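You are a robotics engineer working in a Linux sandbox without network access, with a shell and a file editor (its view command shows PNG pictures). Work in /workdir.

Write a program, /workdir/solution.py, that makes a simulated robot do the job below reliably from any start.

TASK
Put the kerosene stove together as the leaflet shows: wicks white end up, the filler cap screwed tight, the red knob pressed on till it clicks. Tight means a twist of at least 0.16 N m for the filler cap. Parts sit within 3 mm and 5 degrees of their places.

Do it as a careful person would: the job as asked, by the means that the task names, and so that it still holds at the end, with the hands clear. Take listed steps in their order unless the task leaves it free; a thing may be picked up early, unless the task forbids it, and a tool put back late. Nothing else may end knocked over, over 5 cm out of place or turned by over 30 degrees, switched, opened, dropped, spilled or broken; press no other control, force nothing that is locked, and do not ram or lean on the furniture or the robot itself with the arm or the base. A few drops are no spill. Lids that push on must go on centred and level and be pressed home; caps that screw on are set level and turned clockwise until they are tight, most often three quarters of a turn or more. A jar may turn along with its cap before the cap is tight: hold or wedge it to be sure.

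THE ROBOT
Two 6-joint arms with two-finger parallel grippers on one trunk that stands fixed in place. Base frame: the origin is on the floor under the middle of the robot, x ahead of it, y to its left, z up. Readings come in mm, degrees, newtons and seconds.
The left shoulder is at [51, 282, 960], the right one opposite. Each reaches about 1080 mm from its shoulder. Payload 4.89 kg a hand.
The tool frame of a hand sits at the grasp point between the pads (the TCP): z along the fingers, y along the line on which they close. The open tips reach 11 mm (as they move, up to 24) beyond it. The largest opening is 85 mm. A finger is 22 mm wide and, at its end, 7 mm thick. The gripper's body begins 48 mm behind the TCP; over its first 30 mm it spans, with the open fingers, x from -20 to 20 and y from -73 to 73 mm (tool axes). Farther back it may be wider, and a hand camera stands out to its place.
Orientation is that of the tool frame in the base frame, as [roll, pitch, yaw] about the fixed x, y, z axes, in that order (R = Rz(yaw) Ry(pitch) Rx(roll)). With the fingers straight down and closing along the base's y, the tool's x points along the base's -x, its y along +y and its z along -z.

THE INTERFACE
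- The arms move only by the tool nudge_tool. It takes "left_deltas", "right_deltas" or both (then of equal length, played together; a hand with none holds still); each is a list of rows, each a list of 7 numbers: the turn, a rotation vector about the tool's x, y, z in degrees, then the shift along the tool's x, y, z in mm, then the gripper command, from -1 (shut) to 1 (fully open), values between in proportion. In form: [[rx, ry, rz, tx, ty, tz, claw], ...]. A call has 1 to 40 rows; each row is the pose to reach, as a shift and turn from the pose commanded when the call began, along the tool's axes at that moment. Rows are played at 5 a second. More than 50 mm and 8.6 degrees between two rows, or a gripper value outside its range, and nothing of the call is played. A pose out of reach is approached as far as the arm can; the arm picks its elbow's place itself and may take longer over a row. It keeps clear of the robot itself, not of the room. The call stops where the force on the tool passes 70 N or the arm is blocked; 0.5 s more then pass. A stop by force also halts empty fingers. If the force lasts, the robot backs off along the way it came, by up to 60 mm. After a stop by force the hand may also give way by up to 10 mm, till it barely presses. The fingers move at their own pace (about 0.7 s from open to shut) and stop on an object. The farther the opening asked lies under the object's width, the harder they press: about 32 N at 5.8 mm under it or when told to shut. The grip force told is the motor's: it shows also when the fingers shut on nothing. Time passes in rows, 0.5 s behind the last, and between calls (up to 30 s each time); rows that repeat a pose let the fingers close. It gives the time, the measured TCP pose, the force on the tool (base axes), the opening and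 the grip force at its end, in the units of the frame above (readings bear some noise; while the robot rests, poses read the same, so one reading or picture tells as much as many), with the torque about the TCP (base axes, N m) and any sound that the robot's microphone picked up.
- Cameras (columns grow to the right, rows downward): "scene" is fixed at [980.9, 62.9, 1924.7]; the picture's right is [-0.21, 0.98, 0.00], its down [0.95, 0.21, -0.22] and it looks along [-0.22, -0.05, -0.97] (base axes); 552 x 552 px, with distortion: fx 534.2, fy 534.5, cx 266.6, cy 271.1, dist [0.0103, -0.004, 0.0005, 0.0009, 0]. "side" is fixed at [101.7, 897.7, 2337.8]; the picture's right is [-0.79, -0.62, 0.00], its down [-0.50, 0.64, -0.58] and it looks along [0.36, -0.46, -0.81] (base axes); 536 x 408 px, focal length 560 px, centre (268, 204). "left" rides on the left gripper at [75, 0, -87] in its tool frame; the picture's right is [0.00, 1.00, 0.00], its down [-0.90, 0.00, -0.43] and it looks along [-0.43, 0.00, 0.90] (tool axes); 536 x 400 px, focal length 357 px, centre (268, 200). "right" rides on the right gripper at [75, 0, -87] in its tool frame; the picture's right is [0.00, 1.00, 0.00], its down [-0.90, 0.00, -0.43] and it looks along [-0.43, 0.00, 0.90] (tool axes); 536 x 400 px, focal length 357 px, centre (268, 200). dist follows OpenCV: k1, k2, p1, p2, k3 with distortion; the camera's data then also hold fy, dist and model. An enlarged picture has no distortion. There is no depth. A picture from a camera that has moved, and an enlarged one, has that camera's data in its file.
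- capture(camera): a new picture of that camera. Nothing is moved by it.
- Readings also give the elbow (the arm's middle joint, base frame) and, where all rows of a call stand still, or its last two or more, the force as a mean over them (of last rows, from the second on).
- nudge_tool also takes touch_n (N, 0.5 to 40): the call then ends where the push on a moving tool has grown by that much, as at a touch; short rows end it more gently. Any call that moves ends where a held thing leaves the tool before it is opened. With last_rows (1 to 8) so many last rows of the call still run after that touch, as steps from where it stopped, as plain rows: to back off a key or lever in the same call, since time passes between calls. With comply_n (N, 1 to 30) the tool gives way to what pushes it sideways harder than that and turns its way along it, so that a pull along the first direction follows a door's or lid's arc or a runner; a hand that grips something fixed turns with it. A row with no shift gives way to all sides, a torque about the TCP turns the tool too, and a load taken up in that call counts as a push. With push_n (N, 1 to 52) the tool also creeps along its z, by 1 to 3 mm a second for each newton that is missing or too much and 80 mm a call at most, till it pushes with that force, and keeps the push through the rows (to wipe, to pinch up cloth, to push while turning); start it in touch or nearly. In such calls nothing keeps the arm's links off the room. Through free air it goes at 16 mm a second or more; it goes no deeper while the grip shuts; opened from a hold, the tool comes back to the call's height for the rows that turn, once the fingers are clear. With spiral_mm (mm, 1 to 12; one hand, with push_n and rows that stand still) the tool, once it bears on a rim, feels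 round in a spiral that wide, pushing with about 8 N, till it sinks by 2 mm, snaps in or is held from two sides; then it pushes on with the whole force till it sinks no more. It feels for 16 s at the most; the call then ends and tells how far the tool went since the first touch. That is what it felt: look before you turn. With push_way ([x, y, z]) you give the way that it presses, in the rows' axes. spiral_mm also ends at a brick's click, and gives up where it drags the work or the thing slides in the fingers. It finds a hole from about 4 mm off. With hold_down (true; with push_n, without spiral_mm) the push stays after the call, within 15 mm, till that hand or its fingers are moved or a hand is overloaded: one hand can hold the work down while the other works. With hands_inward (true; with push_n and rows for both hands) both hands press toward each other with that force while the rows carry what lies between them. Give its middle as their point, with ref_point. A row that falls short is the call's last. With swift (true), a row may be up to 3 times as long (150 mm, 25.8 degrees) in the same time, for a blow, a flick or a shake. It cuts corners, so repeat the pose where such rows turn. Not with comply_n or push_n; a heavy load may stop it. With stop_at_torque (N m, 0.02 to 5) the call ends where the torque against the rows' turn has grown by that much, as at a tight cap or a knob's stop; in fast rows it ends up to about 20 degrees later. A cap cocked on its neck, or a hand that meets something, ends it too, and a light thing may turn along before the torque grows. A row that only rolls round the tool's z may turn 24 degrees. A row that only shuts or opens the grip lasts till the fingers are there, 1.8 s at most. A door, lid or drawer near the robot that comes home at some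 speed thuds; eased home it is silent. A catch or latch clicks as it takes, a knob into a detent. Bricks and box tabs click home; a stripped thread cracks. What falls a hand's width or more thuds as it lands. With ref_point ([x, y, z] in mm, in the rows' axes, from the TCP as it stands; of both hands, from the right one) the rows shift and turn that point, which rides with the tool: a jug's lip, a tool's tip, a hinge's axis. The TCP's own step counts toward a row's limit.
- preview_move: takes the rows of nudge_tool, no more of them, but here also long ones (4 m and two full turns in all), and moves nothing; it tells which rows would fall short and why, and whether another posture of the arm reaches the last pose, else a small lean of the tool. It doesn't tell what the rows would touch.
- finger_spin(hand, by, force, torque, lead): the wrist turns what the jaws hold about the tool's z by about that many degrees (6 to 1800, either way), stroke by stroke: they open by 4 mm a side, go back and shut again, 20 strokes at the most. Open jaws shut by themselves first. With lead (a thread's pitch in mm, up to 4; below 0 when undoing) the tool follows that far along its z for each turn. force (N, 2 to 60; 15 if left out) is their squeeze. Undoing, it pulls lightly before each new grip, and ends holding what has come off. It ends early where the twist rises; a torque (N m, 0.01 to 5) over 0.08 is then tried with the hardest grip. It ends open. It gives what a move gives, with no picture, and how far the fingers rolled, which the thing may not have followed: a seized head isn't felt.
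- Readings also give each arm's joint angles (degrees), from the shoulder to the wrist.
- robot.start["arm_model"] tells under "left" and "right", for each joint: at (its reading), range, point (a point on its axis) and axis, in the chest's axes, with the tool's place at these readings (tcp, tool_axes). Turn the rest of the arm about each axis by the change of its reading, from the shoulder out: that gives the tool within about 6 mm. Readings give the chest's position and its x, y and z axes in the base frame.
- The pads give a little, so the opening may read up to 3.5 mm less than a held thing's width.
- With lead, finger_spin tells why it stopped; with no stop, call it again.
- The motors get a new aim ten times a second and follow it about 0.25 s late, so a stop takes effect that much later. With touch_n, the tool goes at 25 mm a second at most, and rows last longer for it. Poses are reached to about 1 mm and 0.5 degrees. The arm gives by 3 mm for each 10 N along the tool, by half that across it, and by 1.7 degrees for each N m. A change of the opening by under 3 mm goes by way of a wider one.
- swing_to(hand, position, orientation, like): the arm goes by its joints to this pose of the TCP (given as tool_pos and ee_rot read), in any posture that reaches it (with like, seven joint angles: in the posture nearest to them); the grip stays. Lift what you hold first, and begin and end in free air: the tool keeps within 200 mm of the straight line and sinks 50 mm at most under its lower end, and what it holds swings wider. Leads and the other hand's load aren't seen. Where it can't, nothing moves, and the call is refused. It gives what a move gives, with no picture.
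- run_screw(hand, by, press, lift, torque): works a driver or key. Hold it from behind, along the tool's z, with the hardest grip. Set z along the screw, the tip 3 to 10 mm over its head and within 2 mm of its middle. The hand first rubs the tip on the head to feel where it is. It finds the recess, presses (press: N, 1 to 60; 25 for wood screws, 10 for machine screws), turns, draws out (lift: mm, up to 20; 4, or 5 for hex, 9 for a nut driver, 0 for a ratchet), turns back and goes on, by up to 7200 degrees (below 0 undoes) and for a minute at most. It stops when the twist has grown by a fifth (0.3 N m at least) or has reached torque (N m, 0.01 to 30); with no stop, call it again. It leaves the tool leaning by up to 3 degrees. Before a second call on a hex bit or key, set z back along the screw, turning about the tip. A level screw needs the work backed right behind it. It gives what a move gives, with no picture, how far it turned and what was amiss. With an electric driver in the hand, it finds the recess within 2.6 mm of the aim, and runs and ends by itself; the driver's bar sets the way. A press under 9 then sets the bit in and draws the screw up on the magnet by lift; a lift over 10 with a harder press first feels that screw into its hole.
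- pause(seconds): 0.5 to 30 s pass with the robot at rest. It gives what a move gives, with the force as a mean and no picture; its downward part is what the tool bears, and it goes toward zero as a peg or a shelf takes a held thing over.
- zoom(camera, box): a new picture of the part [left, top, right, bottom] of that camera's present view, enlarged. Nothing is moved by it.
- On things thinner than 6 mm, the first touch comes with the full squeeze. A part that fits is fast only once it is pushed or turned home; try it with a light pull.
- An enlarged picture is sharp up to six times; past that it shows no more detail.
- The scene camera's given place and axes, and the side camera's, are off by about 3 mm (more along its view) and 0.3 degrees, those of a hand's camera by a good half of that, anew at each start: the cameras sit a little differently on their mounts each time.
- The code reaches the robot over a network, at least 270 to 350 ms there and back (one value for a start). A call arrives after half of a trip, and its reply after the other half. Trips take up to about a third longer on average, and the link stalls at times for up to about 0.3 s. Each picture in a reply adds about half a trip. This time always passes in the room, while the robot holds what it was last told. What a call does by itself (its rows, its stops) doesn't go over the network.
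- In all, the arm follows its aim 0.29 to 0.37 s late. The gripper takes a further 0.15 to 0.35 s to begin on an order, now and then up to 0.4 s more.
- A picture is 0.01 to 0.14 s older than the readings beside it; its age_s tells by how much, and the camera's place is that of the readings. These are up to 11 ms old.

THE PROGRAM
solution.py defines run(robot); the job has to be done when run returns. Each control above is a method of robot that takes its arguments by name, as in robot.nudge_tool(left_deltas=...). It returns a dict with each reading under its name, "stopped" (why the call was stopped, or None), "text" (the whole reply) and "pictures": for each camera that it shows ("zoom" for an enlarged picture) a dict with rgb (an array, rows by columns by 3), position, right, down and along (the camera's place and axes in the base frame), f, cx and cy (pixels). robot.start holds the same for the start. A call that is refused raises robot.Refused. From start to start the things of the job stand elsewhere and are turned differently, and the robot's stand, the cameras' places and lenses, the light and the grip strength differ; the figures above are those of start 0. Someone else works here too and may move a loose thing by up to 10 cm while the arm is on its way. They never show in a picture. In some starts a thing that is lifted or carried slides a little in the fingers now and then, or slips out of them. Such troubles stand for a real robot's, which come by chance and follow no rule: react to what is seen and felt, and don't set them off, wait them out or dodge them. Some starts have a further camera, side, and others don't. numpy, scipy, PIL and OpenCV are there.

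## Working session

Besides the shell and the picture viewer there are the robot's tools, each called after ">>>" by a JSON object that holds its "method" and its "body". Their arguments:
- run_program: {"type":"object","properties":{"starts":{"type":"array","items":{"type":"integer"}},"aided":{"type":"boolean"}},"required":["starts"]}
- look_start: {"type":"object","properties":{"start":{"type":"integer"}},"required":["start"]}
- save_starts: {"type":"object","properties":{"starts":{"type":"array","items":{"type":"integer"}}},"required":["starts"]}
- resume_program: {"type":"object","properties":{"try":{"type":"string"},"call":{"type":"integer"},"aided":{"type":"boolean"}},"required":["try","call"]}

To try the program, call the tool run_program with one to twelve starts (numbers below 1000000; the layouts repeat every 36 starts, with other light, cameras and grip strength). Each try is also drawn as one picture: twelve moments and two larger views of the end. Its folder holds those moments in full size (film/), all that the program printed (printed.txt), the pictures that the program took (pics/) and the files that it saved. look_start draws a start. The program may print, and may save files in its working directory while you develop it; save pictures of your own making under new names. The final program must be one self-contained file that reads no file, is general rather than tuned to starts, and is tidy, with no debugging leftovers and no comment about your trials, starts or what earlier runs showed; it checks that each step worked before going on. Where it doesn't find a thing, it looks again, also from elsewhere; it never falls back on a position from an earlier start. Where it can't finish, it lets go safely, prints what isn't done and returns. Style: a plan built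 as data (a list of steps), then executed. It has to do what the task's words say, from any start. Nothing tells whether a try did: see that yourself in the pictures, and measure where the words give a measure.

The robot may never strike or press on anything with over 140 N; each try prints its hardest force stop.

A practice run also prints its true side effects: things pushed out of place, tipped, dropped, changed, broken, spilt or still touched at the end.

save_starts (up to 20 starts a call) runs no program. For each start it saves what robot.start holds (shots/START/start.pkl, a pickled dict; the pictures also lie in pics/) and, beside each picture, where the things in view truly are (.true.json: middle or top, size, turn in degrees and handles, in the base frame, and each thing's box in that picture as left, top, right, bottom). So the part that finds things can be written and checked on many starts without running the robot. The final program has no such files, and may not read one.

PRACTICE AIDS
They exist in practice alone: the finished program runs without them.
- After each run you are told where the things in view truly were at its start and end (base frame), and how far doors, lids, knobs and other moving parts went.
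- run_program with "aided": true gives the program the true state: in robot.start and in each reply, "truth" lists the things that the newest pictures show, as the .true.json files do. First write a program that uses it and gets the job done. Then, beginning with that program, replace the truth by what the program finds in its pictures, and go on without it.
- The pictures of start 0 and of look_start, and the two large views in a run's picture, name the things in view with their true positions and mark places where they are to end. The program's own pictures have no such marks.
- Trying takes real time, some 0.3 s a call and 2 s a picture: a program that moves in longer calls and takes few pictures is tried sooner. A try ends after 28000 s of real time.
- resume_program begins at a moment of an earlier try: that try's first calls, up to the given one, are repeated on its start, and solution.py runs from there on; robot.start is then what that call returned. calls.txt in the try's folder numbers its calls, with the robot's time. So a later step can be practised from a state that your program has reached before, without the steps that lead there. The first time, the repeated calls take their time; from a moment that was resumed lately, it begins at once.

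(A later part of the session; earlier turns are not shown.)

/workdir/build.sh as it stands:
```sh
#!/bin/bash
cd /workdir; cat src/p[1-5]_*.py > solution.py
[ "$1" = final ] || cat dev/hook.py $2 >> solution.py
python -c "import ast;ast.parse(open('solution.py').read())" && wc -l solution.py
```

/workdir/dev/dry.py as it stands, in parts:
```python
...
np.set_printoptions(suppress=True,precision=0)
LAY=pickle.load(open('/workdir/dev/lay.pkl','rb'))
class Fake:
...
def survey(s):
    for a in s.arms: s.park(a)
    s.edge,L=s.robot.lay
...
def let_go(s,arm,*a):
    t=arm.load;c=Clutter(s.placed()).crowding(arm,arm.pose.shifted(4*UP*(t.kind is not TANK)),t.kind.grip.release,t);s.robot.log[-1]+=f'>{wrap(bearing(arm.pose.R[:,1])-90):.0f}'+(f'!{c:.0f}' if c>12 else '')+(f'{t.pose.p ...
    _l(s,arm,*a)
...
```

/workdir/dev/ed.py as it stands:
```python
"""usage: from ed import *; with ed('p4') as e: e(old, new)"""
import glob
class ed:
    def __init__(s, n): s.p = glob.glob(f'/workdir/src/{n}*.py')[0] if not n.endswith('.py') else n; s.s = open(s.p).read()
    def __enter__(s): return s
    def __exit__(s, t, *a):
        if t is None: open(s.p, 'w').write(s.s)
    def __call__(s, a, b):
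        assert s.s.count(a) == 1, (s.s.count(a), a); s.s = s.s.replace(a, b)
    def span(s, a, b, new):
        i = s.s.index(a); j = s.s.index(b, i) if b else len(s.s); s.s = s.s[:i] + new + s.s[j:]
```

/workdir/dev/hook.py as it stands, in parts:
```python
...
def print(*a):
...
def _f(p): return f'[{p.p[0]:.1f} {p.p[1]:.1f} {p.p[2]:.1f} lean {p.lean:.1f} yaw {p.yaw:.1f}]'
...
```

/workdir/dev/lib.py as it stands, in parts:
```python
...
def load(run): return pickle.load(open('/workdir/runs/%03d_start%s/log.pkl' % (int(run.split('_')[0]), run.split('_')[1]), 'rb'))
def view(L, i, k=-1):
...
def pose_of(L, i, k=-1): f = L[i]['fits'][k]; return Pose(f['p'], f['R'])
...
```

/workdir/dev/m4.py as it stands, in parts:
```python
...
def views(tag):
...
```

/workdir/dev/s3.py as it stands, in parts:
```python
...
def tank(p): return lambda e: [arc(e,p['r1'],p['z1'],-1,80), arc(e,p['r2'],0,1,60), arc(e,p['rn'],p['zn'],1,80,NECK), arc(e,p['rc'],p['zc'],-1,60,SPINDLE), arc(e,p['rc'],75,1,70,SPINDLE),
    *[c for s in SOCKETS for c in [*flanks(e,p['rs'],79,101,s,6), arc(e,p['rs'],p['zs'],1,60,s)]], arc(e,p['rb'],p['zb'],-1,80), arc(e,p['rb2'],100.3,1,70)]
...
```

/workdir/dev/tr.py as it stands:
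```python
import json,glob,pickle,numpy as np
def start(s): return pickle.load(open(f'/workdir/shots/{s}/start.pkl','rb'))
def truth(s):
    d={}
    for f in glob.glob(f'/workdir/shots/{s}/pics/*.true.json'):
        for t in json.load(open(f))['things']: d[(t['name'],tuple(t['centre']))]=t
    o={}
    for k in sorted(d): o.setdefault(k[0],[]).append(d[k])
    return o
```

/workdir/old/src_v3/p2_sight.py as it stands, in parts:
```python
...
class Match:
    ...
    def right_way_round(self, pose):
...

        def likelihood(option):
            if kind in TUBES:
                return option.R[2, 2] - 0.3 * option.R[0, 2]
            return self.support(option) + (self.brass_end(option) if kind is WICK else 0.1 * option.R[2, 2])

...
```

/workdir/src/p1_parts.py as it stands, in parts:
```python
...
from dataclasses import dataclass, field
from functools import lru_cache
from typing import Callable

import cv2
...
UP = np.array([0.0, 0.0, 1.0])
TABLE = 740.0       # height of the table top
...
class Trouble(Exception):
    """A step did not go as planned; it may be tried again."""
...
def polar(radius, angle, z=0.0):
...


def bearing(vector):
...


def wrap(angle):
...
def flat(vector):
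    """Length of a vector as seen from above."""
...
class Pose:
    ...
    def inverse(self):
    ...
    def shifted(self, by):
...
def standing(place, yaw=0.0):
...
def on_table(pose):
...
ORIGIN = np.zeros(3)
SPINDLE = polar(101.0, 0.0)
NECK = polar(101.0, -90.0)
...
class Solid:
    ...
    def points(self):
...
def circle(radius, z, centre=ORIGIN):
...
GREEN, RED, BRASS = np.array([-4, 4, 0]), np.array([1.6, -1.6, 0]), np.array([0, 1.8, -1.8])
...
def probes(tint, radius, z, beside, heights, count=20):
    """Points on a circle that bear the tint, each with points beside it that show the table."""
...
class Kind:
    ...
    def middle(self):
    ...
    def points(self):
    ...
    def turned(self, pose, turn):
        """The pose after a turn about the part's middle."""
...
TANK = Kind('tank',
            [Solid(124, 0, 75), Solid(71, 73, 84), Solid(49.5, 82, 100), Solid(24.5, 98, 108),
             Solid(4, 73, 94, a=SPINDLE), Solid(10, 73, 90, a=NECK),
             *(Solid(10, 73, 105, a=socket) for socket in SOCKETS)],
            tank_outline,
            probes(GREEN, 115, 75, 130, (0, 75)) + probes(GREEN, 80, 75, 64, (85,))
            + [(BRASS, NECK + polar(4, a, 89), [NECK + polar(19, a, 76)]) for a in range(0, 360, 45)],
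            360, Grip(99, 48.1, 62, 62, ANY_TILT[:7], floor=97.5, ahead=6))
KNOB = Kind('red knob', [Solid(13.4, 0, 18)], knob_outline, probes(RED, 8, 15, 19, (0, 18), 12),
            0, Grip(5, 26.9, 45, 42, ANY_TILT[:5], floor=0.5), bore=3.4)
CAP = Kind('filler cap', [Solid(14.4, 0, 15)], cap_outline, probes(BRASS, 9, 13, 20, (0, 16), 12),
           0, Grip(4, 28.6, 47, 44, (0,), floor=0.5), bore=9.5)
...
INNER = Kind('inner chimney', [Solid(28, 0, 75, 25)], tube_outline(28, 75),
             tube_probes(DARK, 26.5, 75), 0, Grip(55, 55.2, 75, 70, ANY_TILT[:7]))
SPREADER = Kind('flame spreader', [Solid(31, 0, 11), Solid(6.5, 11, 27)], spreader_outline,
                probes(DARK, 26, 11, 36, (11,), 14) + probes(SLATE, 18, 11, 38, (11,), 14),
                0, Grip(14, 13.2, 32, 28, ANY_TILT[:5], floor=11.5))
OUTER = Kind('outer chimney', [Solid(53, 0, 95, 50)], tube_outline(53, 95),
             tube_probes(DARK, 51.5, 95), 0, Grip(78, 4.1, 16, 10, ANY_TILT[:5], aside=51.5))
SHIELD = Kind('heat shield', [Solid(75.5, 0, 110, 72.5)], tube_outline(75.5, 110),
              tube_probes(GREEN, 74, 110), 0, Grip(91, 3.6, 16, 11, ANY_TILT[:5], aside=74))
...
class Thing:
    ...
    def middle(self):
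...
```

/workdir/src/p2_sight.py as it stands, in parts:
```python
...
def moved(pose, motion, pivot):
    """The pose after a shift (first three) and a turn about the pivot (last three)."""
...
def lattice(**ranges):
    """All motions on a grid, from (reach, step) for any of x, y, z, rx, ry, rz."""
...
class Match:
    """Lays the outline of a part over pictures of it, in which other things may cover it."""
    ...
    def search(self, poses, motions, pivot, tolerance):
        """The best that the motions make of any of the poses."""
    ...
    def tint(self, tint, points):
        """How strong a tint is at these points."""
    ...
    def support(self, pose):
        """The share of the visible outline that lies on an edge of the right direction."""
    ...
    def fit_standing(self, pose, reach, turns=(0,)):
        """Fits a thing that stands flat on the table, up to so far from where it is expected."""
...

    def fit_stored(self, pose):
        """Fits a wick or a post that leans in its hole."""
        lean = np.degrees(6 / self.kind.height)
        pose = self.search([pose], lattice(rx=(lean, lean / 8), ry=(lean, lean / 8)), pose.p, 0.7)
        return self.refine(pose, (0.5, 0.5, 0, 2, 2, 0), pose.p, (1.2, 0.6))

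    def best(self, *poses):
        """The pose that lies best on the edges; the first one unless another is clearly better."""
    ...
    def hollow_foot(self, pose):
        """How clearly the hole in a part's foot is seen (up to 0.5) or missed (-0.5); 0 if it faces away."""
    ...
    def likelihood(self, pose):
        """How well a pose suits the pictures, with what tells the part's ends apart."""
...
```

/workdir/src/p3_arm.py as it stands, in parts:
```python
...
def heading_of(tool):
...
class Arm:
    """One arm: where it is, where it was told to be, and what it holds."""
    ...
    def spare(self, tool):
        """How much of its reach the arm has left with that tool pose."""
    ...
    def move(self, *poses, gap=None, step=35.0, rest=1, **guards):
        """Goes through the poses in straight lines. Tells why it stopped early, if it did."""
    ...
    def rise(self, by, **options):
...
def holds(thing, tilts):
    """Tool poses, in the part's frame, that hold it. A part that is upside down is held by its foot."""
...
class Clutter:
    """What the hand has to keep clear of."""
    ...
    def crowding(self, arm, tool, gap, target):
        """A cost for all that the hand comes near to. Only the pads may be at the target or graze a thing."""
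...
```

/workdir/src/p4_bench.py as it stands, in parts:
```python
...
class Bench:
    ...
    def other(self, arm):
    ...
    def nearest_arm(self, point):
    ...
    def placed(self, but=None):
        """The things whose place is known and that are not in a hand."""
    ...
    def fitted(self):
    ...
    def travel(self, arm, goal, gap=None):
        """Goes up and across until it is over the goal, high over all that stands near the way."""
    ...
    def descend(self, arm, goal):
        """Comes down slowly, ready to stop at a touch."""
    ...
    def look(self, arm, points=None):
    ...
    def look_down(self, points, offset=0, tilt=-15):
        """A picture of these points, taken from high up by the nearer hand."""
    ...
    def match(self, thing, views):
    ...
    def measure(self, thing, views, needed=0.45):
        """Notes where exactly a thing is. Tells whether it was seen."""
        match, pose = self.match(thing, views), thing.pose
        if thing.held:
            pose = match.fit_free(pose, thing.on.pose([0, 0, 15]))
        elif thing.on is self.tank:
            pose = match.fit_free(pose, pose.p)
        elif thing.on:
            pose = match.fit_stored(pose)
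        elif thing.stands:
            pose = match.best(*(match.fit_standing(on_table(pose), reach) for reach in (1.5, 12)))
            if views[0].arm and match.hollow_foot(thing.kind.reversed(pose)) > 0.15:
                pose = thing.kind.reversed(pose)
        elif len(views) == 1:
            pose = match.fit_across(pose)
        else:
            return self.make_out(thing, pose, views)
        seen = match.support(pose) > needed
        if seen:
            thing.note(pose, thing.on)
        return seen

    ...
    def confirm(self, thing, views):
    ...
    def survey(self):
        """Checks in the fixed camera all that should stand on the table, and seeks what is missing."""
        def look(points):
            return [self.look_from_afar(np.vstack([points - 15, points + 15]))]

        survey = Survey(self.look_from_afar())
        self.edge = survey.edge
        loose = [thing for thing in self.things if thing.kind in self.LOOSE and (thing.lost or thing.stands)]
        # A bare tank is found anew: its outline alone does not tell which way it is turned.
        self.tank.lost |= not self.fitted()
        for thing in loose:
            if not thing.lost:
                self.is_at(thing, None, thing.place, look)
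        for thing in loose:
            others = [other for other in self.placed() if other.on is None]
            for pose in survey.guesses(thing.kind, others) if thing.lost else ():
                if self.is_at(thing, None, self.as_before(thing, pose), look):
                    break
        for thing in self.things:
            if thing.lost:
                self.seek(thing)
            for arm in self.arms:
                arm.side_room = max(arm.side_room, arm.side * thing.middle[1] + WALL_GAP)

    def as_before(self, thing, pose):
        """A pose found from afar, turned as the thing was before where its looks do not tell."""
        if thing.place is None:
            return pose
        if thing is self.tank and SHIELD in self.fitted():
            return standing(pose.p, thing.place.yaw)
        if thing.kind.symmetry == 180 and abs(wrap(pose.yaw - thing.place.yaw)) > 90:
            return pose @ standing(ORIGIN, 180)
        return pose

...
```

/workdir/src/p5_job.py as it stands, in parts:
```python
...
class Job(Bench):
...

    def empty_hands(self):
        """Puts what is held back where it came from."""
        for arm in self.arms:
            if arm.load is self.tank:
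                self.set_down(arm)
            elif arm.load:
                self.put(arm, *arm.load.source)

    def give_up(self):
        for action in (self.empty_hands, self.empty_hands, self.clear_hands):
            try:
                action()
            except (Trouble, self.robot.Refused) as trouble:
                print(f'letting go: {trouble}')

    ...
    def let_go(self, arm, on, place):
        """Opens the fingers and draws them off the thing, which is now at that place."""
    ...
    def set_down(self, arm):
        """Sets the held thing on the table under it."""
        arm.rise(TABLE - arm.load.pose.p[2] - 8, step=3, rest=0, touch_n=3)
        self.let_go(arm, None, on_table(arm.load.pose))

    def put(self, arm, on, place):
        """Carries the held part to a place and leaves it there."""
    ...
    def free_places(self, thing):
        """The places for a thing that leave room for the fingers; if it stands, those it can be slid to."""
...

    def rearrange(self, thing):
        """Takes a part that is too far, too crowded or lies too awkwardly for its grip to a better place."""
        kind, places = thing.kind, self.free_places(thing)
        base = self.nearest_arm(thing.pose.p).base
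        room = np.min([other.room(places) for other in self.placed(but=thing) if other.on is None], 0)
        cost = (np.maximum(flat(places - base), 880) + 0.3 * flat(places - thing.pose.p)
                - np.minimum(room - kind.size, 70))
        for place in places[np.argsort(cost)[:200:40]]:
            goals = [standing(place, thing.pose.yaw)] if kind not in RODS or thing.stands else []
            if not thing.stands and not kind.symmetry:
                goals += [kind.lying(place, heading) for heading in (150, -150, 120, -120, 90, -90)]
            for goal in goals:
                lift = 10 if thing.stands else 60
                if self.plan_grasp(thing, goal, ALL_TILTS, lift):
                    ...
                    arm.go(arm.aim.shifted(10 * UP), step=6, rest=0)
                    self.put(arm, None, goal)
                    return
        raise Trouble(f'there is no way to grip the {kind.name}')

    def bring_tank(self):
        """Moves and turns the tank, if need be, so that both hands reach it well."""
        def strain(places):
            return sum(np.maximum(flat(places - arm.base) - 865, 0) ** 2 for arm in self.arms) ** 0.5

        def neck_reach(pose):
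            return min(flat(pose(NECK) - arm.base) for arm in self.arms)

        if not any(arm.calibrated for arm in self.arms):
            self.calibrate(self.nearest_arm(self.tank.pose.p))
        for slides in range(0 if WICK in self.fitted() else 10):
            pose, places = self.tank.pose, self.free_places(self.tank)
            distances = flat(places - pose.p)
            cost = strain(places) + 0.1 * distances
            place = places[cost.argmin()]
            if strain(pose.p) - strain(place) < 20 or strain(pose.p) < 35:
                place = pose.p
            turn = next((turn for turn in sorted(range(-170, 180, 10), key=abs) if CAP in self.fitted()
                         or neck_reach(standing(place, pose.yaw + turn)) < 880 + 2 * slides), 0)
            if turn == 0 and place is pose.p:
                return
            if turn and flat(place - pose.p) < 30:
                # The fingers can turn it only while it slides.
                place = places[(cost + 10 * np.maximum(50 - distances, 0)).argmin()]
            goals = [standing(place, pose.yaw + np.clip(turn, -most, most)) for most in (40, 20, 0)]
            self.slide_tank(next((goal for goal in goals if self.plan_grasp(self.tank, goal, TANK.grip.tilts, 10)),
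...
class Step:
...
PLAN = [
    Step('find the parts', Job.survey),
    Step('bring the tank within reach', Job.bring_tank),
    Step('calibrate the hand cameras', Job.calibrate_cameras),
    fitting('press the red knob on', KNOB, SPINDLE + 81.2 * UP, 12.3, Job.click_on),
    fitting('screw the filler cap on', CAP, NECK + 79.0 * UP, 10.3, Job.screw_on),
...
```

View /tmp/v.png

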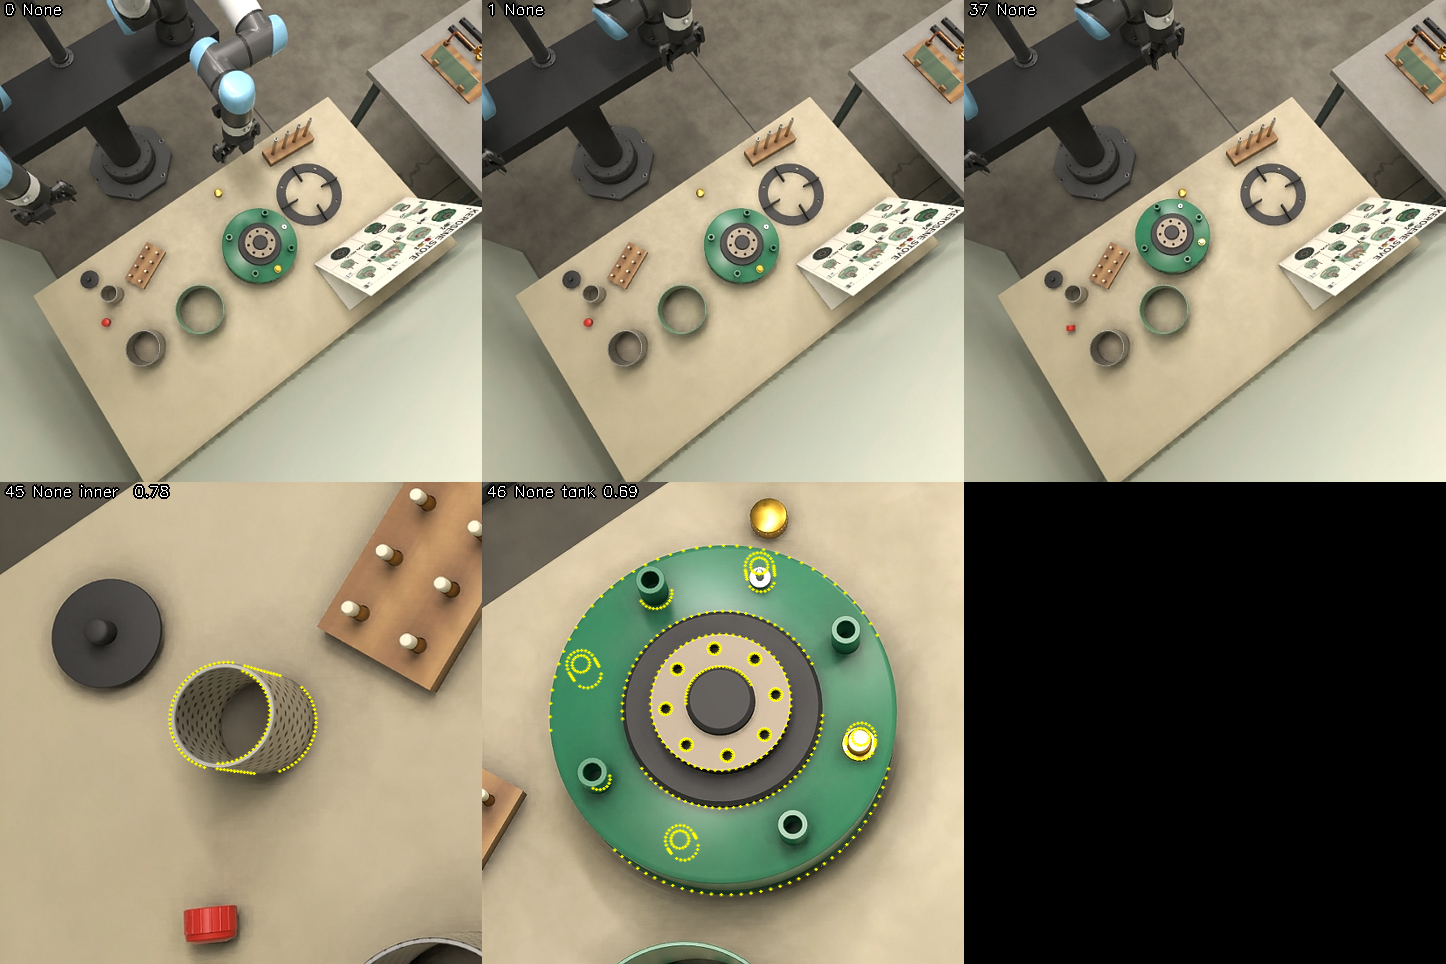

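```bash
cd /workdir/dev; python - <<'E'
import sys; sys.path.insert(0,'/workdir/dev')
from ed import *
with ed('p1') as e:
    e("""            tank_outline,
            probes(GREEN, 115, 75, 130, (0, 75)) + probes(GREEN, 80, 75, 64, (85,))
            + [(BRASS, NECK + polar(4, a, 89), [NECK + polar(19, a, 76)]) for a in range(0, 360, 45)],
""","""            tank_outline, probes(GREEN, 115, 75, 130, (0, 75)) + probes(GREEN, 80, 75, 64, (85,)),
""")
with ed('p2') as e:
    e("""    def fit_stored(self, pose):""","""    def fit_turn(self, pose):
        \"\"\"Fits the tank's turn: its sockets tell it but for quarter turns; spindle and neck are not green.\"\"\"
        def greenness(option):
            return sum(self.tint(GREEN, option(circle(5, 83, place))) for place in (SPINDLE, NECK))

        pose = self.search([pose], lattice(x=(2, 1), y=(2, 1), rz=(45, 0.75)), pose.p, 1.0)
        return self.fit_standing(min((pose @ standing(ORIGIN, yaw) for yaw in range(0, 360, 90)), key=greenness), 1.5)

    def fit_stored(self, pose):""")
with ed('p4') as e:
    e("""            if views[0].arm and match.hollow_foot(""","""            if thing is self.tank and not views[0].arm and INNER not in self.fitted():
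                pose = match.fit_turn(pose)
            if views[0].arm and match.hollow_foot(""")
    e("""        # A bare tank is found anew: its outline alone does not tell which way it is turned.
        self.tank.lost |= not self.fitted()
""","")
    e("if thing is self.tank and SHIELD in self.fitted():","if thing is self.tank:")
E
cat > t_turn.py <<'E'
from lib import *
import glob,os
rng=np.random.default_rng(1); seen=set(); res=[]
for d in sorted(glob.glob('/workdir/runs/0[23][0-9]_start*'),reverse=True):
    n=d.split('start')[1]
    if not os.path.exists(d+'/log.pkl') or n in seen or int(d.split('/')[-1][:3])<23: continue
    seen.add(n); L=pickle.load(open(d+'/log.pkl','rb')); out=[]
    for i,e in enumerate(L):
        ks=[k for k,f in enumerate(e['fits']) if f['kind']=='tank']
        if e['arm'] or not ks or len(out)>1 or any(w in e['step'] for w in('spreader','outer','shield','post','pan')): continue
        P=pose_of(L,i,ks[-1]); m=Match(TANK,[view(L,i,ks[-1])])
        q=standing(P.p+[*rng.uniform(-7,7,2),0],rng.uniform(0,360)); q=m.best(*(m.fit_standing(q,r) for r in(1.5,12))); s0=m.support(q); q=m.fit_turn(q)
        g=sorted(sum(m.tint(GREEN,(q@standing(ORIGIN,y))(circle(5,83,p))) for p in(SPINDLE,NECK)) for y in range(0,360,90))
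        out.append(f"{wrap(q.yaw-P.yaw):.0f}/{flat(q.p-P.p):.0f}/s{m.support(q):.2f}/g{g[1]-g[0]:.1f}")
    print(n+':'+','.join(out),end=' ',flush=True)
E
timeout 560 python t_turn.py
```

```text
8:-135/0/s0.69/g1.2,-135/0/s0.95/g0.8 5:0/0/s0.93/g1.3,-0/0/s0.93/g1.3 22:-0/0/s0.85/g1.2,45/0/s0.62/g0.5 14:-0/0/s0.93/g1.3,-0/0/s0.94/g1.3 9:0/0/s0.94/g1.3,-0/0/s0.92/g1.3 3:0/0/s0.93/g0.9,-136/0/s0.63/g0.1 17:0/0/s0.88/g1.3,45/0/s0.66/g0.9 0:45/0/s0.64/g0.8 203:0/0/s0.95/g1.2 202:0/0/s0.91/g1.2 201:135/0/s0.63/g0.0 200:45/0/s0.61/g0.3 199:0/0/s0.90/g1.2 198:45/0/s0.65/g0.1 197:0/0/s0.97/g1.2,-0/0/s0.96/g1.8 196:-0/0/s0.94/g1.2,46/0/s0.66/g0.2 195:135/0/s0.63/g0.1 194:45/0/s0.67/g0.3,0/0/s0.97/g1.3 193:-135/0/s0.65/g0.0 192:0/0/s0.96/g1.1,45/0/s0.67/g0.1 191:45/0/s0.61/g0.0 190:-45/0/s0.57/g0.0,-0/0/s0.75/g2.0 189:0/0/s0.97/g1.3 188:0/0/s0.89/g1.2,45/0/s0.62/g0.2 187:0/0/s0.95/g1.3,45/0/s0.65/g0.2 186:0/0/s0.93/g1.3 185:-0/0/s0.97/g1.3 184:-0/0/s0.94/g1.3,0/0/s0.95/g1.3 183:0/0/s0.94/g0.9 182:-0/0/s0.77/g1.3 181:45/0/s0.63/g0.0,0/0/s0.93/g1.0 180:-45/0/s0.64/g0.7 48:0/0/s0.94/g1.3 45:45/0/s0.66/g0.3 42:-0/0/s0.96/g1.2,-0/0/s0.95/g1.2 40:45/0/s0.64/g0.4,45/0/s0.60/g0.6 37:-0/0/s0.82/g1.2,-0/0/s0.84/g1.2 36:-0/0/s0.93/g1.2,45/0/s0.64/g0.8 25:0/0/s0.95/g1.2 24:-0/0/s0.86/g1.3 23:-0/0/s0.87/g1.3 21:-0/0/s0.94/g1.4,135/0/s0.61/g0.4 20:45/0/s0.59/g0.4,0/0/s0.69/g2.0 90:0/0/s0.92/g1.2,-0/0/s0.94/g1.2 54:45/0/s0.52/g0.0,0/0/s0.69/g1.3 51:0/0/s0.87/g1.1 162:-0/0/s0.94/g1.3 126:45/0/s0.68/g0.1 87:-45/0/s0.66/g0.2 44:-0/0/s0.94/g1.0 38:45/0/s0.68/g0.8 
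```

```bash
cd /workdir/dev; python - <<'E'
import sys; sys.path.insert(0,'/workdir/dev')
from ed import *
with ed('p2') as e:
    e("""        pose = self.search([pose], lattice(x=(2, 1), y=(2, 1), rz=(45, 0.75)), pose.p, 1.0)
        return self.fit_standing(min((pose @ standing(ORIGIN, yaw) for yaw in range(0, 360, 90)), key=greenness), 1.5)
""","""        pose = self.fit_standing(pose, 3, range(0, 90, 6))
        quarters = [pose @ standing(ORIGIN, yaw) for yaw in range(0, 360, 90)]
        return self.fit_standing(min(quarters, key=greenness), 1.5)
""")
E
timeout 570 python t_turn.py
```

```text
8:0/0/s0.95/g0.6,-135/0/s0.95/g0.8 5:0/0/s0.93/g1.3,-0/0/s0.93/g1.3 22:-0/0/s0.85/g1.2,-0/0/s0.87/g1.2 14:-0/0/s0.93/g1.3,-0/0/s0.94/g1.3 9:-0/0/s0.94/g1.3,-0/0/s0.92/g1.3 3:-0/0/s0.92/g0.9,-0/0/s0.94/g1.0 17:0/0/s0.88/g1.3,-0/0/s0.92/g1.3 0:-0/0/s0.84/g1.2 203:0/0/s0.95/g1.2 202:0/0/s0.91/g1.2 201:-0/0/s0.89/g1.3 200:0/0/s0.91/g1.2 199:0/0/s0.90/g1.2 198:0/0/s0.95/g1.2 197:-0/0/s0.97/g1.2,-0/0/s0.96/g1.8 196:-0/0/s0.94/g1.2,0/0/s0.93/g1.2 195:-0/0/s0.90/g1.0 194:0/0/s0.96/g1.3,0/0/s0.97/g1.3 193:-0/0/s0.93/g0.4 192:-0/0/s0.96/g1.1,-0/0/s0.96/g1.2 191:-0/0/s0.90/g1.2 190:0/0/s0.76/g1.3,-0/0/s0.75/g2.0 189:0/0/s0.97/g1.3 188:0/0/s0.89/g1.2,-0/0/s0.87/g2.1 187:0/0/s0.95/g1.3,0/0/s0.96/g1.3 186:-0/0/s0.93/g1.3 185:-0/0/s0.97/g1.3 184:0/0/s0.95/g1.3,0/0/s0.95/g1.3 183:0/0/s0.94/g0.9 182:-0/0/s0.77/g1.3 181:0/0/s0.93/g1.0,0/0/s0.93/g1.0 180:0/0/s0.90/g1.3 48:0/0/s0.94/g1.3 45:0/0/s0.90/g1.3 42:-0/0/s0.96/g1.2,-0/0/s0.95/g1.2 40:-0/0/s0.90/g1.3,-0/0/s0.82/g2.0 37:-0/0/s0.82/g1.2,-0/0/s0.84/g1.2 36:-0/0/s0.93/g1.2,0/0/s0.92/g1.2 25:0/0/s0.95/g1.2 24:0/0/s0.86/g1.3 23:0/0/s0.87/g1.3 21:-0/0/s0.94/g1.4,-0/0/s0.89/g2.2 20:0/0/s0.78/g1.3,0/0/s0.70/g2.0 90:0/0/s0.92/g1.2,-0/0/s0.94/g1.2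 54:-0/0/s0.68/g1.3,0/0/s0.69/g1.3 51:0/0/s0.87/g1.1 162:-0/0/s0.94/g1.3 126:-0/0/s0.95/g1.3 87:-0/0/s0.92/g1.1 44:-0/0/s0.94/g1.0 38:-0/0/s0.97/g1.3 
```

```bash
cd /workdir/dev; python - <<'E'
import sys; sys.path.insert(0,'/workdir/dev')
from ed import *
with ed('p2') as e:
    e("""        def greenness(option):
            return sum(self.tint(GREEN, option(circle(5, 83, place))) for place in (SPINDLE, NECK))
""","""        def likelihood(option):
            green = sum(self.tint(GREEN, option(circle(5, 83, place))) for place in (SPINDLE, NECK))
            return self.support(option) - 0.1 * green
""")
    e("min(quarters, key=greenness)","max(quarters, key=likelihood)")
with ed('p5') as e:
    e.span("    def empty_hands(self):","    def give_up",'''    def empty_hands(self):
        """Puts what is held back where it came from, or else on a free place."""
        for arm in self.arms:
            if arm.load is self.tank:
                self.set_down(arm)
            elif arm.load:
                try:
                    self.put(arm, *arm.load.source)
                except Trouble:
                    if arm.load:
                        self.lay_down(arm)

''')
    e("for action in (self.empty_hands, self.empty_hands, self.clear_hands):","for action in (self.empty_hands, self.clear_hands):")
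    e('''        """Sets the held thing on the table under it."""
        arm.rise(TABLE - arm.load.pose.p[2] - 8, step=3, rest=0, touch_n=3)
        self.let_go(arm, None, on_table(arm.load.pose))
''','''        """Sets the held thing on the table under it, just as it hangs in the hand."""
        thing = arm.load
        arm.rise(TABLE - thing.points()[:, 2].min() - 12, step=3, rest=0, touch_n=3)
        self.let_go(arm, None, on_table(thing.pose) if thing.pose.lean < 10 else thing.pose)

    def lay_down(self, arm):
        """Leaves the held thing on a free place within easy reach, to be looked for there."""
        thing = arm.load
        foot = np.array([*thing.middle[:2], thing.points()[:, 2].min() - 25])
        tools = [arm.aim.shifted(place - foot) for place in self.free_places(thing)[::3]]
        tool = max(tools, key=lambda tool: min(arm.spare(tool), 50) - 0.1 * flat(tool.p - arm.aim.p))
        self.travel(arm, tool)
        self.descend(arm, tool)
        self.set_down(arm)
        thing.lost = True
''')
E
sed -i 's/for y in range(0,360,90))$/for y in range(0,360,90)); h=sorted(m.support(q@standing(ORIGIN,y)) for y in range(0,360,90))/; s/g{g\[1\]-g\[0\]:.1f}/g{g[1]-g[0]:.1f}\/h{10*(m.support(q)-h[2]):.1f}/' t_turn.py; timeout 570 python t_turn.py | sed -E 's/-?0\/0\/s[0-9.]+\///g'
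```

```text
8:g0.6/h0.2,-135/0/s0.95/g0.8/h0.2 5:g1.3/h0.1,g1.3/h0.1 22:g1.2/h0.2,g1.2/h0.2 14:g1.3/h0.2,g1.3/h0.1 9:g1.3/h0.1,g1.3/h0.2 3:g0.9/h0.2,g1.0/h0.2 17:g1.3/h0.3,g1.3/h0.2 0:g1.2/h0.3 203:g1.2/h0.2 202:g1.2/h0.2 201:g1.3/h0.2 200:g1.2/h0.2 199:g1.2/h0.2 198:g1.2/h0.2 197:g1.2/h0.2,g1.8/h0.2 196:g1.2/h0.3,g1.2/h0.3 195:g1.0/h0.1 194:g1.3/h0.1,g1.3/h0.2 193:g0.4/h0.1 192:g1.1/h0.1,g1.2/h0.2 191:g1.2/h0.2 190:g1.3/h0.2,g2.0/h0.1 189:g1.3/h0.2 188:g1.2/h0.1,g2.1/h0.1 187:g1.3/h0.2,g1.3/h0.2 186:g1.3/h0.1 185:g1.3/h0.2 184:g1.3/h0.2,g1.3/h0.2 183:g0.9/h0.1 182:g1.3/h0.1 181:g1.0/h0.2,g1.0/h0.2 180:g1.3/h0.3 48:g1.3/h0.1 45:g1.3/h0.1 42:g1.2/h0.2,g1.2/h0.2 40:g1.3/h0.1,g2.0/h0.0 37:g1.2/h0.2,g1.2/h0.1 36:g1.2/h0.2,g1.2/h0.3 25:g1.2/h0.2 24:g1.3/h0.2 23:g1.3/h0.2 21:g1.4/h0.1,g2.2/h0.1 20:g1.3/h0.2,g2.0/h0.0 90:g1.2/h0.3,g1.2/h0.3 54:g1.3/h0.2,g1.3/h0.0 51:g1.1/h0.2 162:g1.3/h0.2 126:g1.3/h0.2 87:g1.1/h0.2 44:g1.0/h0.1 38:g1.3/h0.2 
```

```bash
cd /workdir/dev; python - <<'E'
import sys; sys.path.insert(0,'/workdir/dev')
from ed import *
with ed('p5') as e:
    e("""                    self.put(arm, None, goal)
                    return
        raise Trouble(f'there is no way to grip the {kind.name}')
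""","""                    self.put(arm, None, goal)
                    return
        if kind not in (OUTER, SHIELD) or not thing.stands:
            raise Trouble(f'there is no way to grip the {kind.name}')
        self.haul(thing)

    def haul(self, thing):
        \"\"\"Fetches a far tube by its near wall. The hand leans across it, so it swings up as the fingers shut.\"\"\"
        kind, arm, gap = thing.kind, self.nearest_arm(thing.pose.p), 56
        clutter, options = Clutter(self.placed()), []
        for _, pinch in holds(thing, [0]):
            rim, side = np.array([0, pinch.p[1], kind.height]), np.sign(pinch.p[1])
            for lean, turn in product((25, 35, 45, 52), range(-40, 41, 10)):
                frame = standing(thing.pose.p, bearing(thing.pose.p - arm.base) + 90 * side + turn)
                tool = frame @ moved(pinch, np.array([0, 0, 0, -side * lean, 0, 0]), rim)
                if arm.spare(tool.shifted(40 * UP)) > 3:
                    options.append((lean + clutter.crowding(arm, tool, gap, thing), tool, pinch))
        cost, tool, pinch = min(options, key=lambda option: option[0], default=(np.inf, None, None))
        if cost > 130:
            raise Trouble(f'the {kind.name} is out of reach')
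        self.travel(arm, tool.shifted(40 * UP), gap=gap)
        planned = thing.pose.p
        self.confirm(thing, [self.look(arm)])
        self.descend(arm, tool.shifted(thing.pose.p - planned))
        arm.move(gap=0, rest=2)
        arm.load, thing.on, thing.place = thing, arm, pinch.inverse()
        thing.source = None, standing(self.better_places(thing)[0])
        self.put(arm, *thing.source)
""")
    e.span("    def rearrange(self, thing):","            goals = [standing(place, thing.pose.yaw)]",'''    def better_places(self, thing):
        """A few free places for a part that are roomy and easy to reach, the best first."""
        places, base = self.free_places(thing), self.nearest_arm(thing.pose.p).base
        room = np.min([other.room(places) for other in self.placed(but=thing) if other.on is None], 0)
        cost = (np.maximum(flat(places - base), 880) + 0.3 * flat(places - thing.pose.p)
                - np.minimum(room - thing.kind.size, 70))
        return places[np.argsort(cost)[:200:40]]

    def rearrange(self, thing):
        """Takes a part that is too far, too crowded or lies too awkwardly for its grip to a better place."""
        kind = thing.kind
        for place in self.better_places(thing):
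''')
with ed('p1') as e:
    e("from functools import lru_cache\n","from functools import lru_cache\nfrom itertools import product\n")
E
cat > t_haul.py <<'E'
from dry import *
r=Fake(15);r.lay=LAY[15];r.log=[];j=Job(r);r.job=j;j.survey()
for a in j.arms:a.calibrated=True
for t in j.things:
    if t.kind in(KNOB,CAP,INNER,SPREADER): t.place=standing([0,2000,740])
j.tank.place=standing([780,40,740])
for kind in (OUTER,SHIELD):
  t=[t for t in j.things if t.kind is kind][0]
  for d in (1100,1120,1140,1160,1180):
    t.on=None;t.place=standing(j.arms[1].base*[1,1,0]+polar(d,8,740)); r.width=kind.grip.width; r.minspare=99
    mv=Arm.move
    def m(s,*a,**k):
        if k.get('gap')==0: print('   tool',s.pose.p,s.pose.R[:,2].round(2).tolist(),heading_of(s.pose),s.spare(s.pose))
        return mv(s,*a,**k)
    Arm.move=m
    try: j.haul(t); print(kind.name,d,t.pose.p,r.minspare)
    except Trouble as e: print(kind.name,d,e)
    Arm.move=mv; j.arms[1].load=None
  t.on=None;t.place=standing([0,2000,740])
E
sed -i 's/t=arm.load;c=Clutter/s.robot.log or s.robot.log.append("");t=arm.load;c=Clutter/' dry.py; python t_haul.py
```

```text
   tool [1093. -275.  840.] [0.7, 0.1, -0.71] 98.00000000000006 25.81980439531526
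   tool [1093. -275.  966.] [0.7, 0.1, -0.71] 98.00000000000006 18.870969930427236
outer chimney 1100 [ 929. -388.  740.] 5.060192864445071
   tool [1113. -272.  840.] [0.7, 0.1, -0.71] 98.00000000000006 5.571681003808749
   tool [1113. -272.  890.] [0.7, 0.1, -0.71] 98.00000000000011 5.200605503742622
outer chimney 1120 [ 933. -385.  740.] 3.045507327236578
outer chimney 1140 the outer chimney is out of reach
outer chimney 1160 the outer chimney is out of reach
outer chimney 1180 the outer chimney is out of reach
   tool [1074. -251.  854.] [0.56, -0.12, -0.82] 77.99999999999989 8.818561201689363
   tool [1074. -251.  867.] [0.56, -0.12, -0.82] 77.99999999999989 8.132720869860236
heat shield 1100 [ 926. -277.  740.] -3.483654311544001
   tool [1093. -248.  854.] [0.69, -0.15, -0.71] 77.99999999999989 8.957143623934826
   tool [1093. -248.  867.] [0.69, -0.15, -0.71] 77.99999999999989 8.919817907436823
heat shield 1120 [ 936. -340.  740.] -5.147518474183357
   tool [1112. -272.  854.] [0.7, 0.1, -0.71] 98.00000000000023 6.87927851478014
   tool [1112. -272.  867.] [0.7, 0.1, -0.71] 98.00000000000023 6.861292504579865
heat shield 1140 [ 924. -270.  740.] 2.2461577214083945
heat shield 1160 the heat shield is out of reach
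heat shield 1180 the heat shield is out of reach
```

```bash
cd /workdir; cat > dev/haul.py <<'E'

CTX['dump'] = True
def hauling(job, kind):
    t = next(t for t in job.things if t.kind is kind)
    job.haul(t)
    job.confirm(t, [job.look_down(t.points())]); print('now', _f(t.pose))
PLAN[3:] = [Step('haul outer', hauling, (OUTER,)), Step('haul shield', hauling, (SHIELD,)), PLAN[-1]]
Job.TRIES = 3
E
./build.sh dev dev/haul.py
```

```text
2011 solution.py
```

>>> {"method": "run_program", "body": {"starts": [14,15,16]}}

```text
start 14: the program ran to its end; ended at 324 s after 137 calls; force stops 0; side effects: none; picture: runs/037_start14/film.png
truly, at the start (base frame, mm): stove tank middle [930.0, 47.0, 794.0], turned -92.0 degrees; wick middle [710.0, -128.0, 766.0], turned -83.0 degrees; wick middle [714.0, -164.0, 766.0], turned -83.0 degrees; wick middle [719.0, -200.0, 766.0], turned -83.0 degrees; wick middle [723.0, -235.0, 766.0], turned -83.0 degrees; wick middle [747.0, -123.0, 766.0], turned -83.0 degrees; wick middle [752.0, -159.0, 766.0], turned -83.0 degrees; wick middle [756.0, -195.0, 766.0], turned -83.0 degrees; wick middle [761.0, -231.0, 766.0], turned -83.0 degrees; inner chimney middle [805.0, -451.0, 777.0], turned -112.0 degrees; outer chimney middle [965.0, -434.0, 787.0], turned 9.0 degrees; heat shield middle [1029.0, -232.0, 795.0], turned -2.0 degrees; flame spreader middle [867.0, -250.0, 753.0], turned -32.0 degrees; stove post middle [746.0, 448.0, 818.0], turned -92.0 degrees; stove post middle [744.0, 402.0, 818.0], turned -92.0 degrees; stove post middle [742.0, 356.0, 818.0], turned -92.0 degrees
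truly, at the end (base frame, mm): stove tank middle [899.0, -7.0, 794.0], turned -74.0 degrees; wick middle [761.0, -231.0, 766.0], turned -83.0 degrees; inner chimney middle [805.0, -451.0, 777.0], turned -112.0 degrees; outer chimney middle [947.0, -423.0, 787.0], turned -34.0 degrees; heat shield middle [1016.0, -199.0, 795.0], turned -2.0 degrees; flame spreader middle [867.0, -250.0, 753.0], turned -32.0 degrees; stove post middle [746.0, 448.0, 818.0], turned -92.0 degrees; stove post middle [744.0, 402.0, 818.0], turned -92.0 degrees; stove post middle [742.0, 356.0, 818.0], turned -92.0 degrees; stove post middle [740.0, 310.0, 818.0], turned -92.0 degrees; pan support middle [952.0, 349.0, 751.0], turned -89.0 degrees; filler cap middle [740.0, 59.0, 748.0], turned -68.0 degrees; wick knob middle [724.0, -357.0, 749.0], turned 36.0 degrees; post block middle [743.0, 379.0, 755.0], turned -92.0 degrees
haul outer: the outer chimney slipped out of the fingers #26
put on None [947.2 -422.3 740.0 lean 0.0 yaw 0.0] #39
now [946.0 -422.9 740.0 lean 0.0 yaw 0.0] #40
haul shield: the place for the heat shield is out of reach #41
haul shield: the place for the heat shield is out of reach #53
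haul shield: the place for the heat shield is out of reach #65
Not done: haul shield; take the hands away #65
END 242s real #65

start 15: the program ran to its end; ended at 225 s after 81 calls; force stops 0; side effects: none; picture: runs/037_start15/film.png
truly, at the start (base frame, mm): stove tank middle [864.0, 49.0, 794.0], turned -178.0 degrees; wick middle [659.0, -128.0, 766.0], turned -95.0 degrees; wick middle [655.0, -164.0, 766.0], turned -95.0 degrees; wick middle [652.0, -200.0, 766.0], turned -95.0 degrees; wick middle [649.0, -236.0, 766.0], turned -95.0 degrees; wick middle [696.0, -132.0, 766.0], turned -95.0 degrees; wick middle [693.0, -168.0, 766.0], turned -95.0 degrees; wick middle [690.0, -204.0, 766.0], turned -95.0 degrees; wick middle [686.0, -239.0, 766.0], turned -95.0 degrees; inner chimney middle [792.0, -171.0, 777.0], turned -72.0 degrees; outer chimney middle [1128.0, -305.0, 787.0], turned 146.0 degrees; heat shield middle [960.0, -179.0, 795.0], turned -91.0 degrees; flame spreader middle [782.0, -332.0, 753.0], turned -71.0 degrees; stove post middle [688.0, 504.0, 818.0], turned -93.0 degrees; stove post middle [685.0, 458.0, 818.0], turned -93.0 degrees; stove post middle [683.0, 412.0, 818.0], turned -93.0 degrees
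truly, at the end (base frame, mm): stove tank middle [758.0, 46.0, 794.0], turned -129.0 degrees; wick middle [655.0, -164.0, 766.0], turned -95.0 degrees; wick middle [652.0, -200.0, 766.0], turned -95.0 degrees; wick middle [649.0, -236.0, 766.0], turned -95.0 degrees; wick middle [693.0, -168.0, 766.0], turned -95.0 degrees; wick middle [690.0, -204.0, 766.0], turned -95.0 degrees; wick middle [686.0, -239.0, 766.0], turned -95.0 degrees; inner chimney middle [792.0, -171.0, 777.0], turned -72.0 degrees; outer chimney middle [931.0, -381.0, 787.0], turned 69.0 degrees; heat shield middle [948.0, -196.0, 795.0], turned -107.0 degrees; flame spreader middle [782.0, -332.0, 753.0], turned -71.0 degrees; stove post middle [688.0, 504.0, 818.0], turned -93.0 degrees; stove post middle [685.0, 458.0, 818.0], turned -93.0 degrees; stove post middle [683.0, 412.0, 818.0], turned -93.0 degrees; stove post middle [680.0, 366.0, 818.0], turned -93.0 degrees; pan support middle [893.0, 406.0, 751.0], turned -159.0 degrees
put on None [932.1 -380.7 740.0 lean 0.0 yaw 0.0] #28
now [931.3 -380.8 740.0 lean 0.0 yaw 0.0] #29
put on None [947.7 -197.1 740.0 lean 0.0 yaw 0.0] #31
now [948.0 -196.7 740.0 lean 0.0 yaw 0.0] #32
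The stove is put together. #32
END 170s real #32

start 16: the program ran to its end; ended at 198 s after 74 calls; force stops 0; side effects: none; picture: runs/037_start16/film.png
truly, at the start (base frame, mm): stove tank middle [873.0, 34.0, 794.0], turned -91.0 degrees; wick middle [737.0, -131.0, 766.0], turned -88.0 degrees; wick middle [738.0, -167.0, 766.0], turned -88.0 degrees; wick middle [740.0, -203.0, 766.0], turned -88.0 degrees; wick middle [741.0, -239.0, 766.0], turned -88.0 degrees; wick middle [775.0, -129.0, 766.0], turned -88.0 degrees; wick middle [776.0, -165.0, 766.0], turned -88.0 degrees; wick middle [778.0, -201.0, 766.0], turned -88.0 degrees; wick middle [779.0, -237.0, 766.0], turned -88.0 degrees; inner chimney middle [851.0, -474.0, 777.0], turned 120.0 degrees; outer chimney middle [1131.0, -344.0, 787.0], turned 80.0 degrees; heat shield middle [939.0, -230.0, 795.0], turned -89.0 degrees; flame spreader middle [798.0, -355.0, 753.0], turned -85.0 degrees; stove post middle [683.0, 394.0, 818.0], turned -89.0 degrees; stove post middle [684.0, 348.0, 818.0], turned -89.0 degrees; stove post middle [685.0, 302.0, 818.0], turned -89.0 degrees
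truly, at the end (base frame, mm): stove tank middle [851.0, 36.0, 794.0], turned -91.0 degrees; wick middle [737.0, -131.0, 766.0], turned -88.0 degrees; wick middle [738.0, -167.0, 766.0], turned -88.0 degrees; wick middle [740.0, -203.0, 766.0], turned -88.0 degrees; wick middle [741.0, -239.0, 766.0], turned -88.0 degrees; wick middle [775.0, -129.0, 766.0], turned -88.0 degrees; wick middle [776.0, -165.0, 766.0], turned -88.0 degrees; wick middle [778.0, -201.0, 766.0], turned -88.0 degrees; wick middle [779.0, -237.0, 766.0], turned -88.0 degrees; inner chimney middle [851.0, -474.0, 777.0], turned 120.0 degrees; outer chimney middle [949.0, -406.0, 787.0], turned 16.0 degrees; heat shield middle [924.0, -232.0, 795.0], turned -130.0 degrees; flame spreader middle [798.0, -355.0, 753.0], turned -85.0 degrees; stove post middle [683.0, 394.0, 818.0], turned -89.0 degrees; stove post middle [684.0, 348.0, 818.0], turned -89.0 degrees; stove post middle [685.0, 302.0, 818.0], turned -89.0 degrees
put on None [949.2 -405.3 740.0 lean 0.0 yaw 0.0] #27
now [949.8 -405.9 740.0 lean 0.0 yaw 0.0] #28
put on None [925.1 -232.0 740.0 lean 0.0 yaw 0.0] #30
now [924.7 -231.2 740.0 lean 0.0 yaw 0.0] #31
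The stove is put together. #31
END 154s real #31
```

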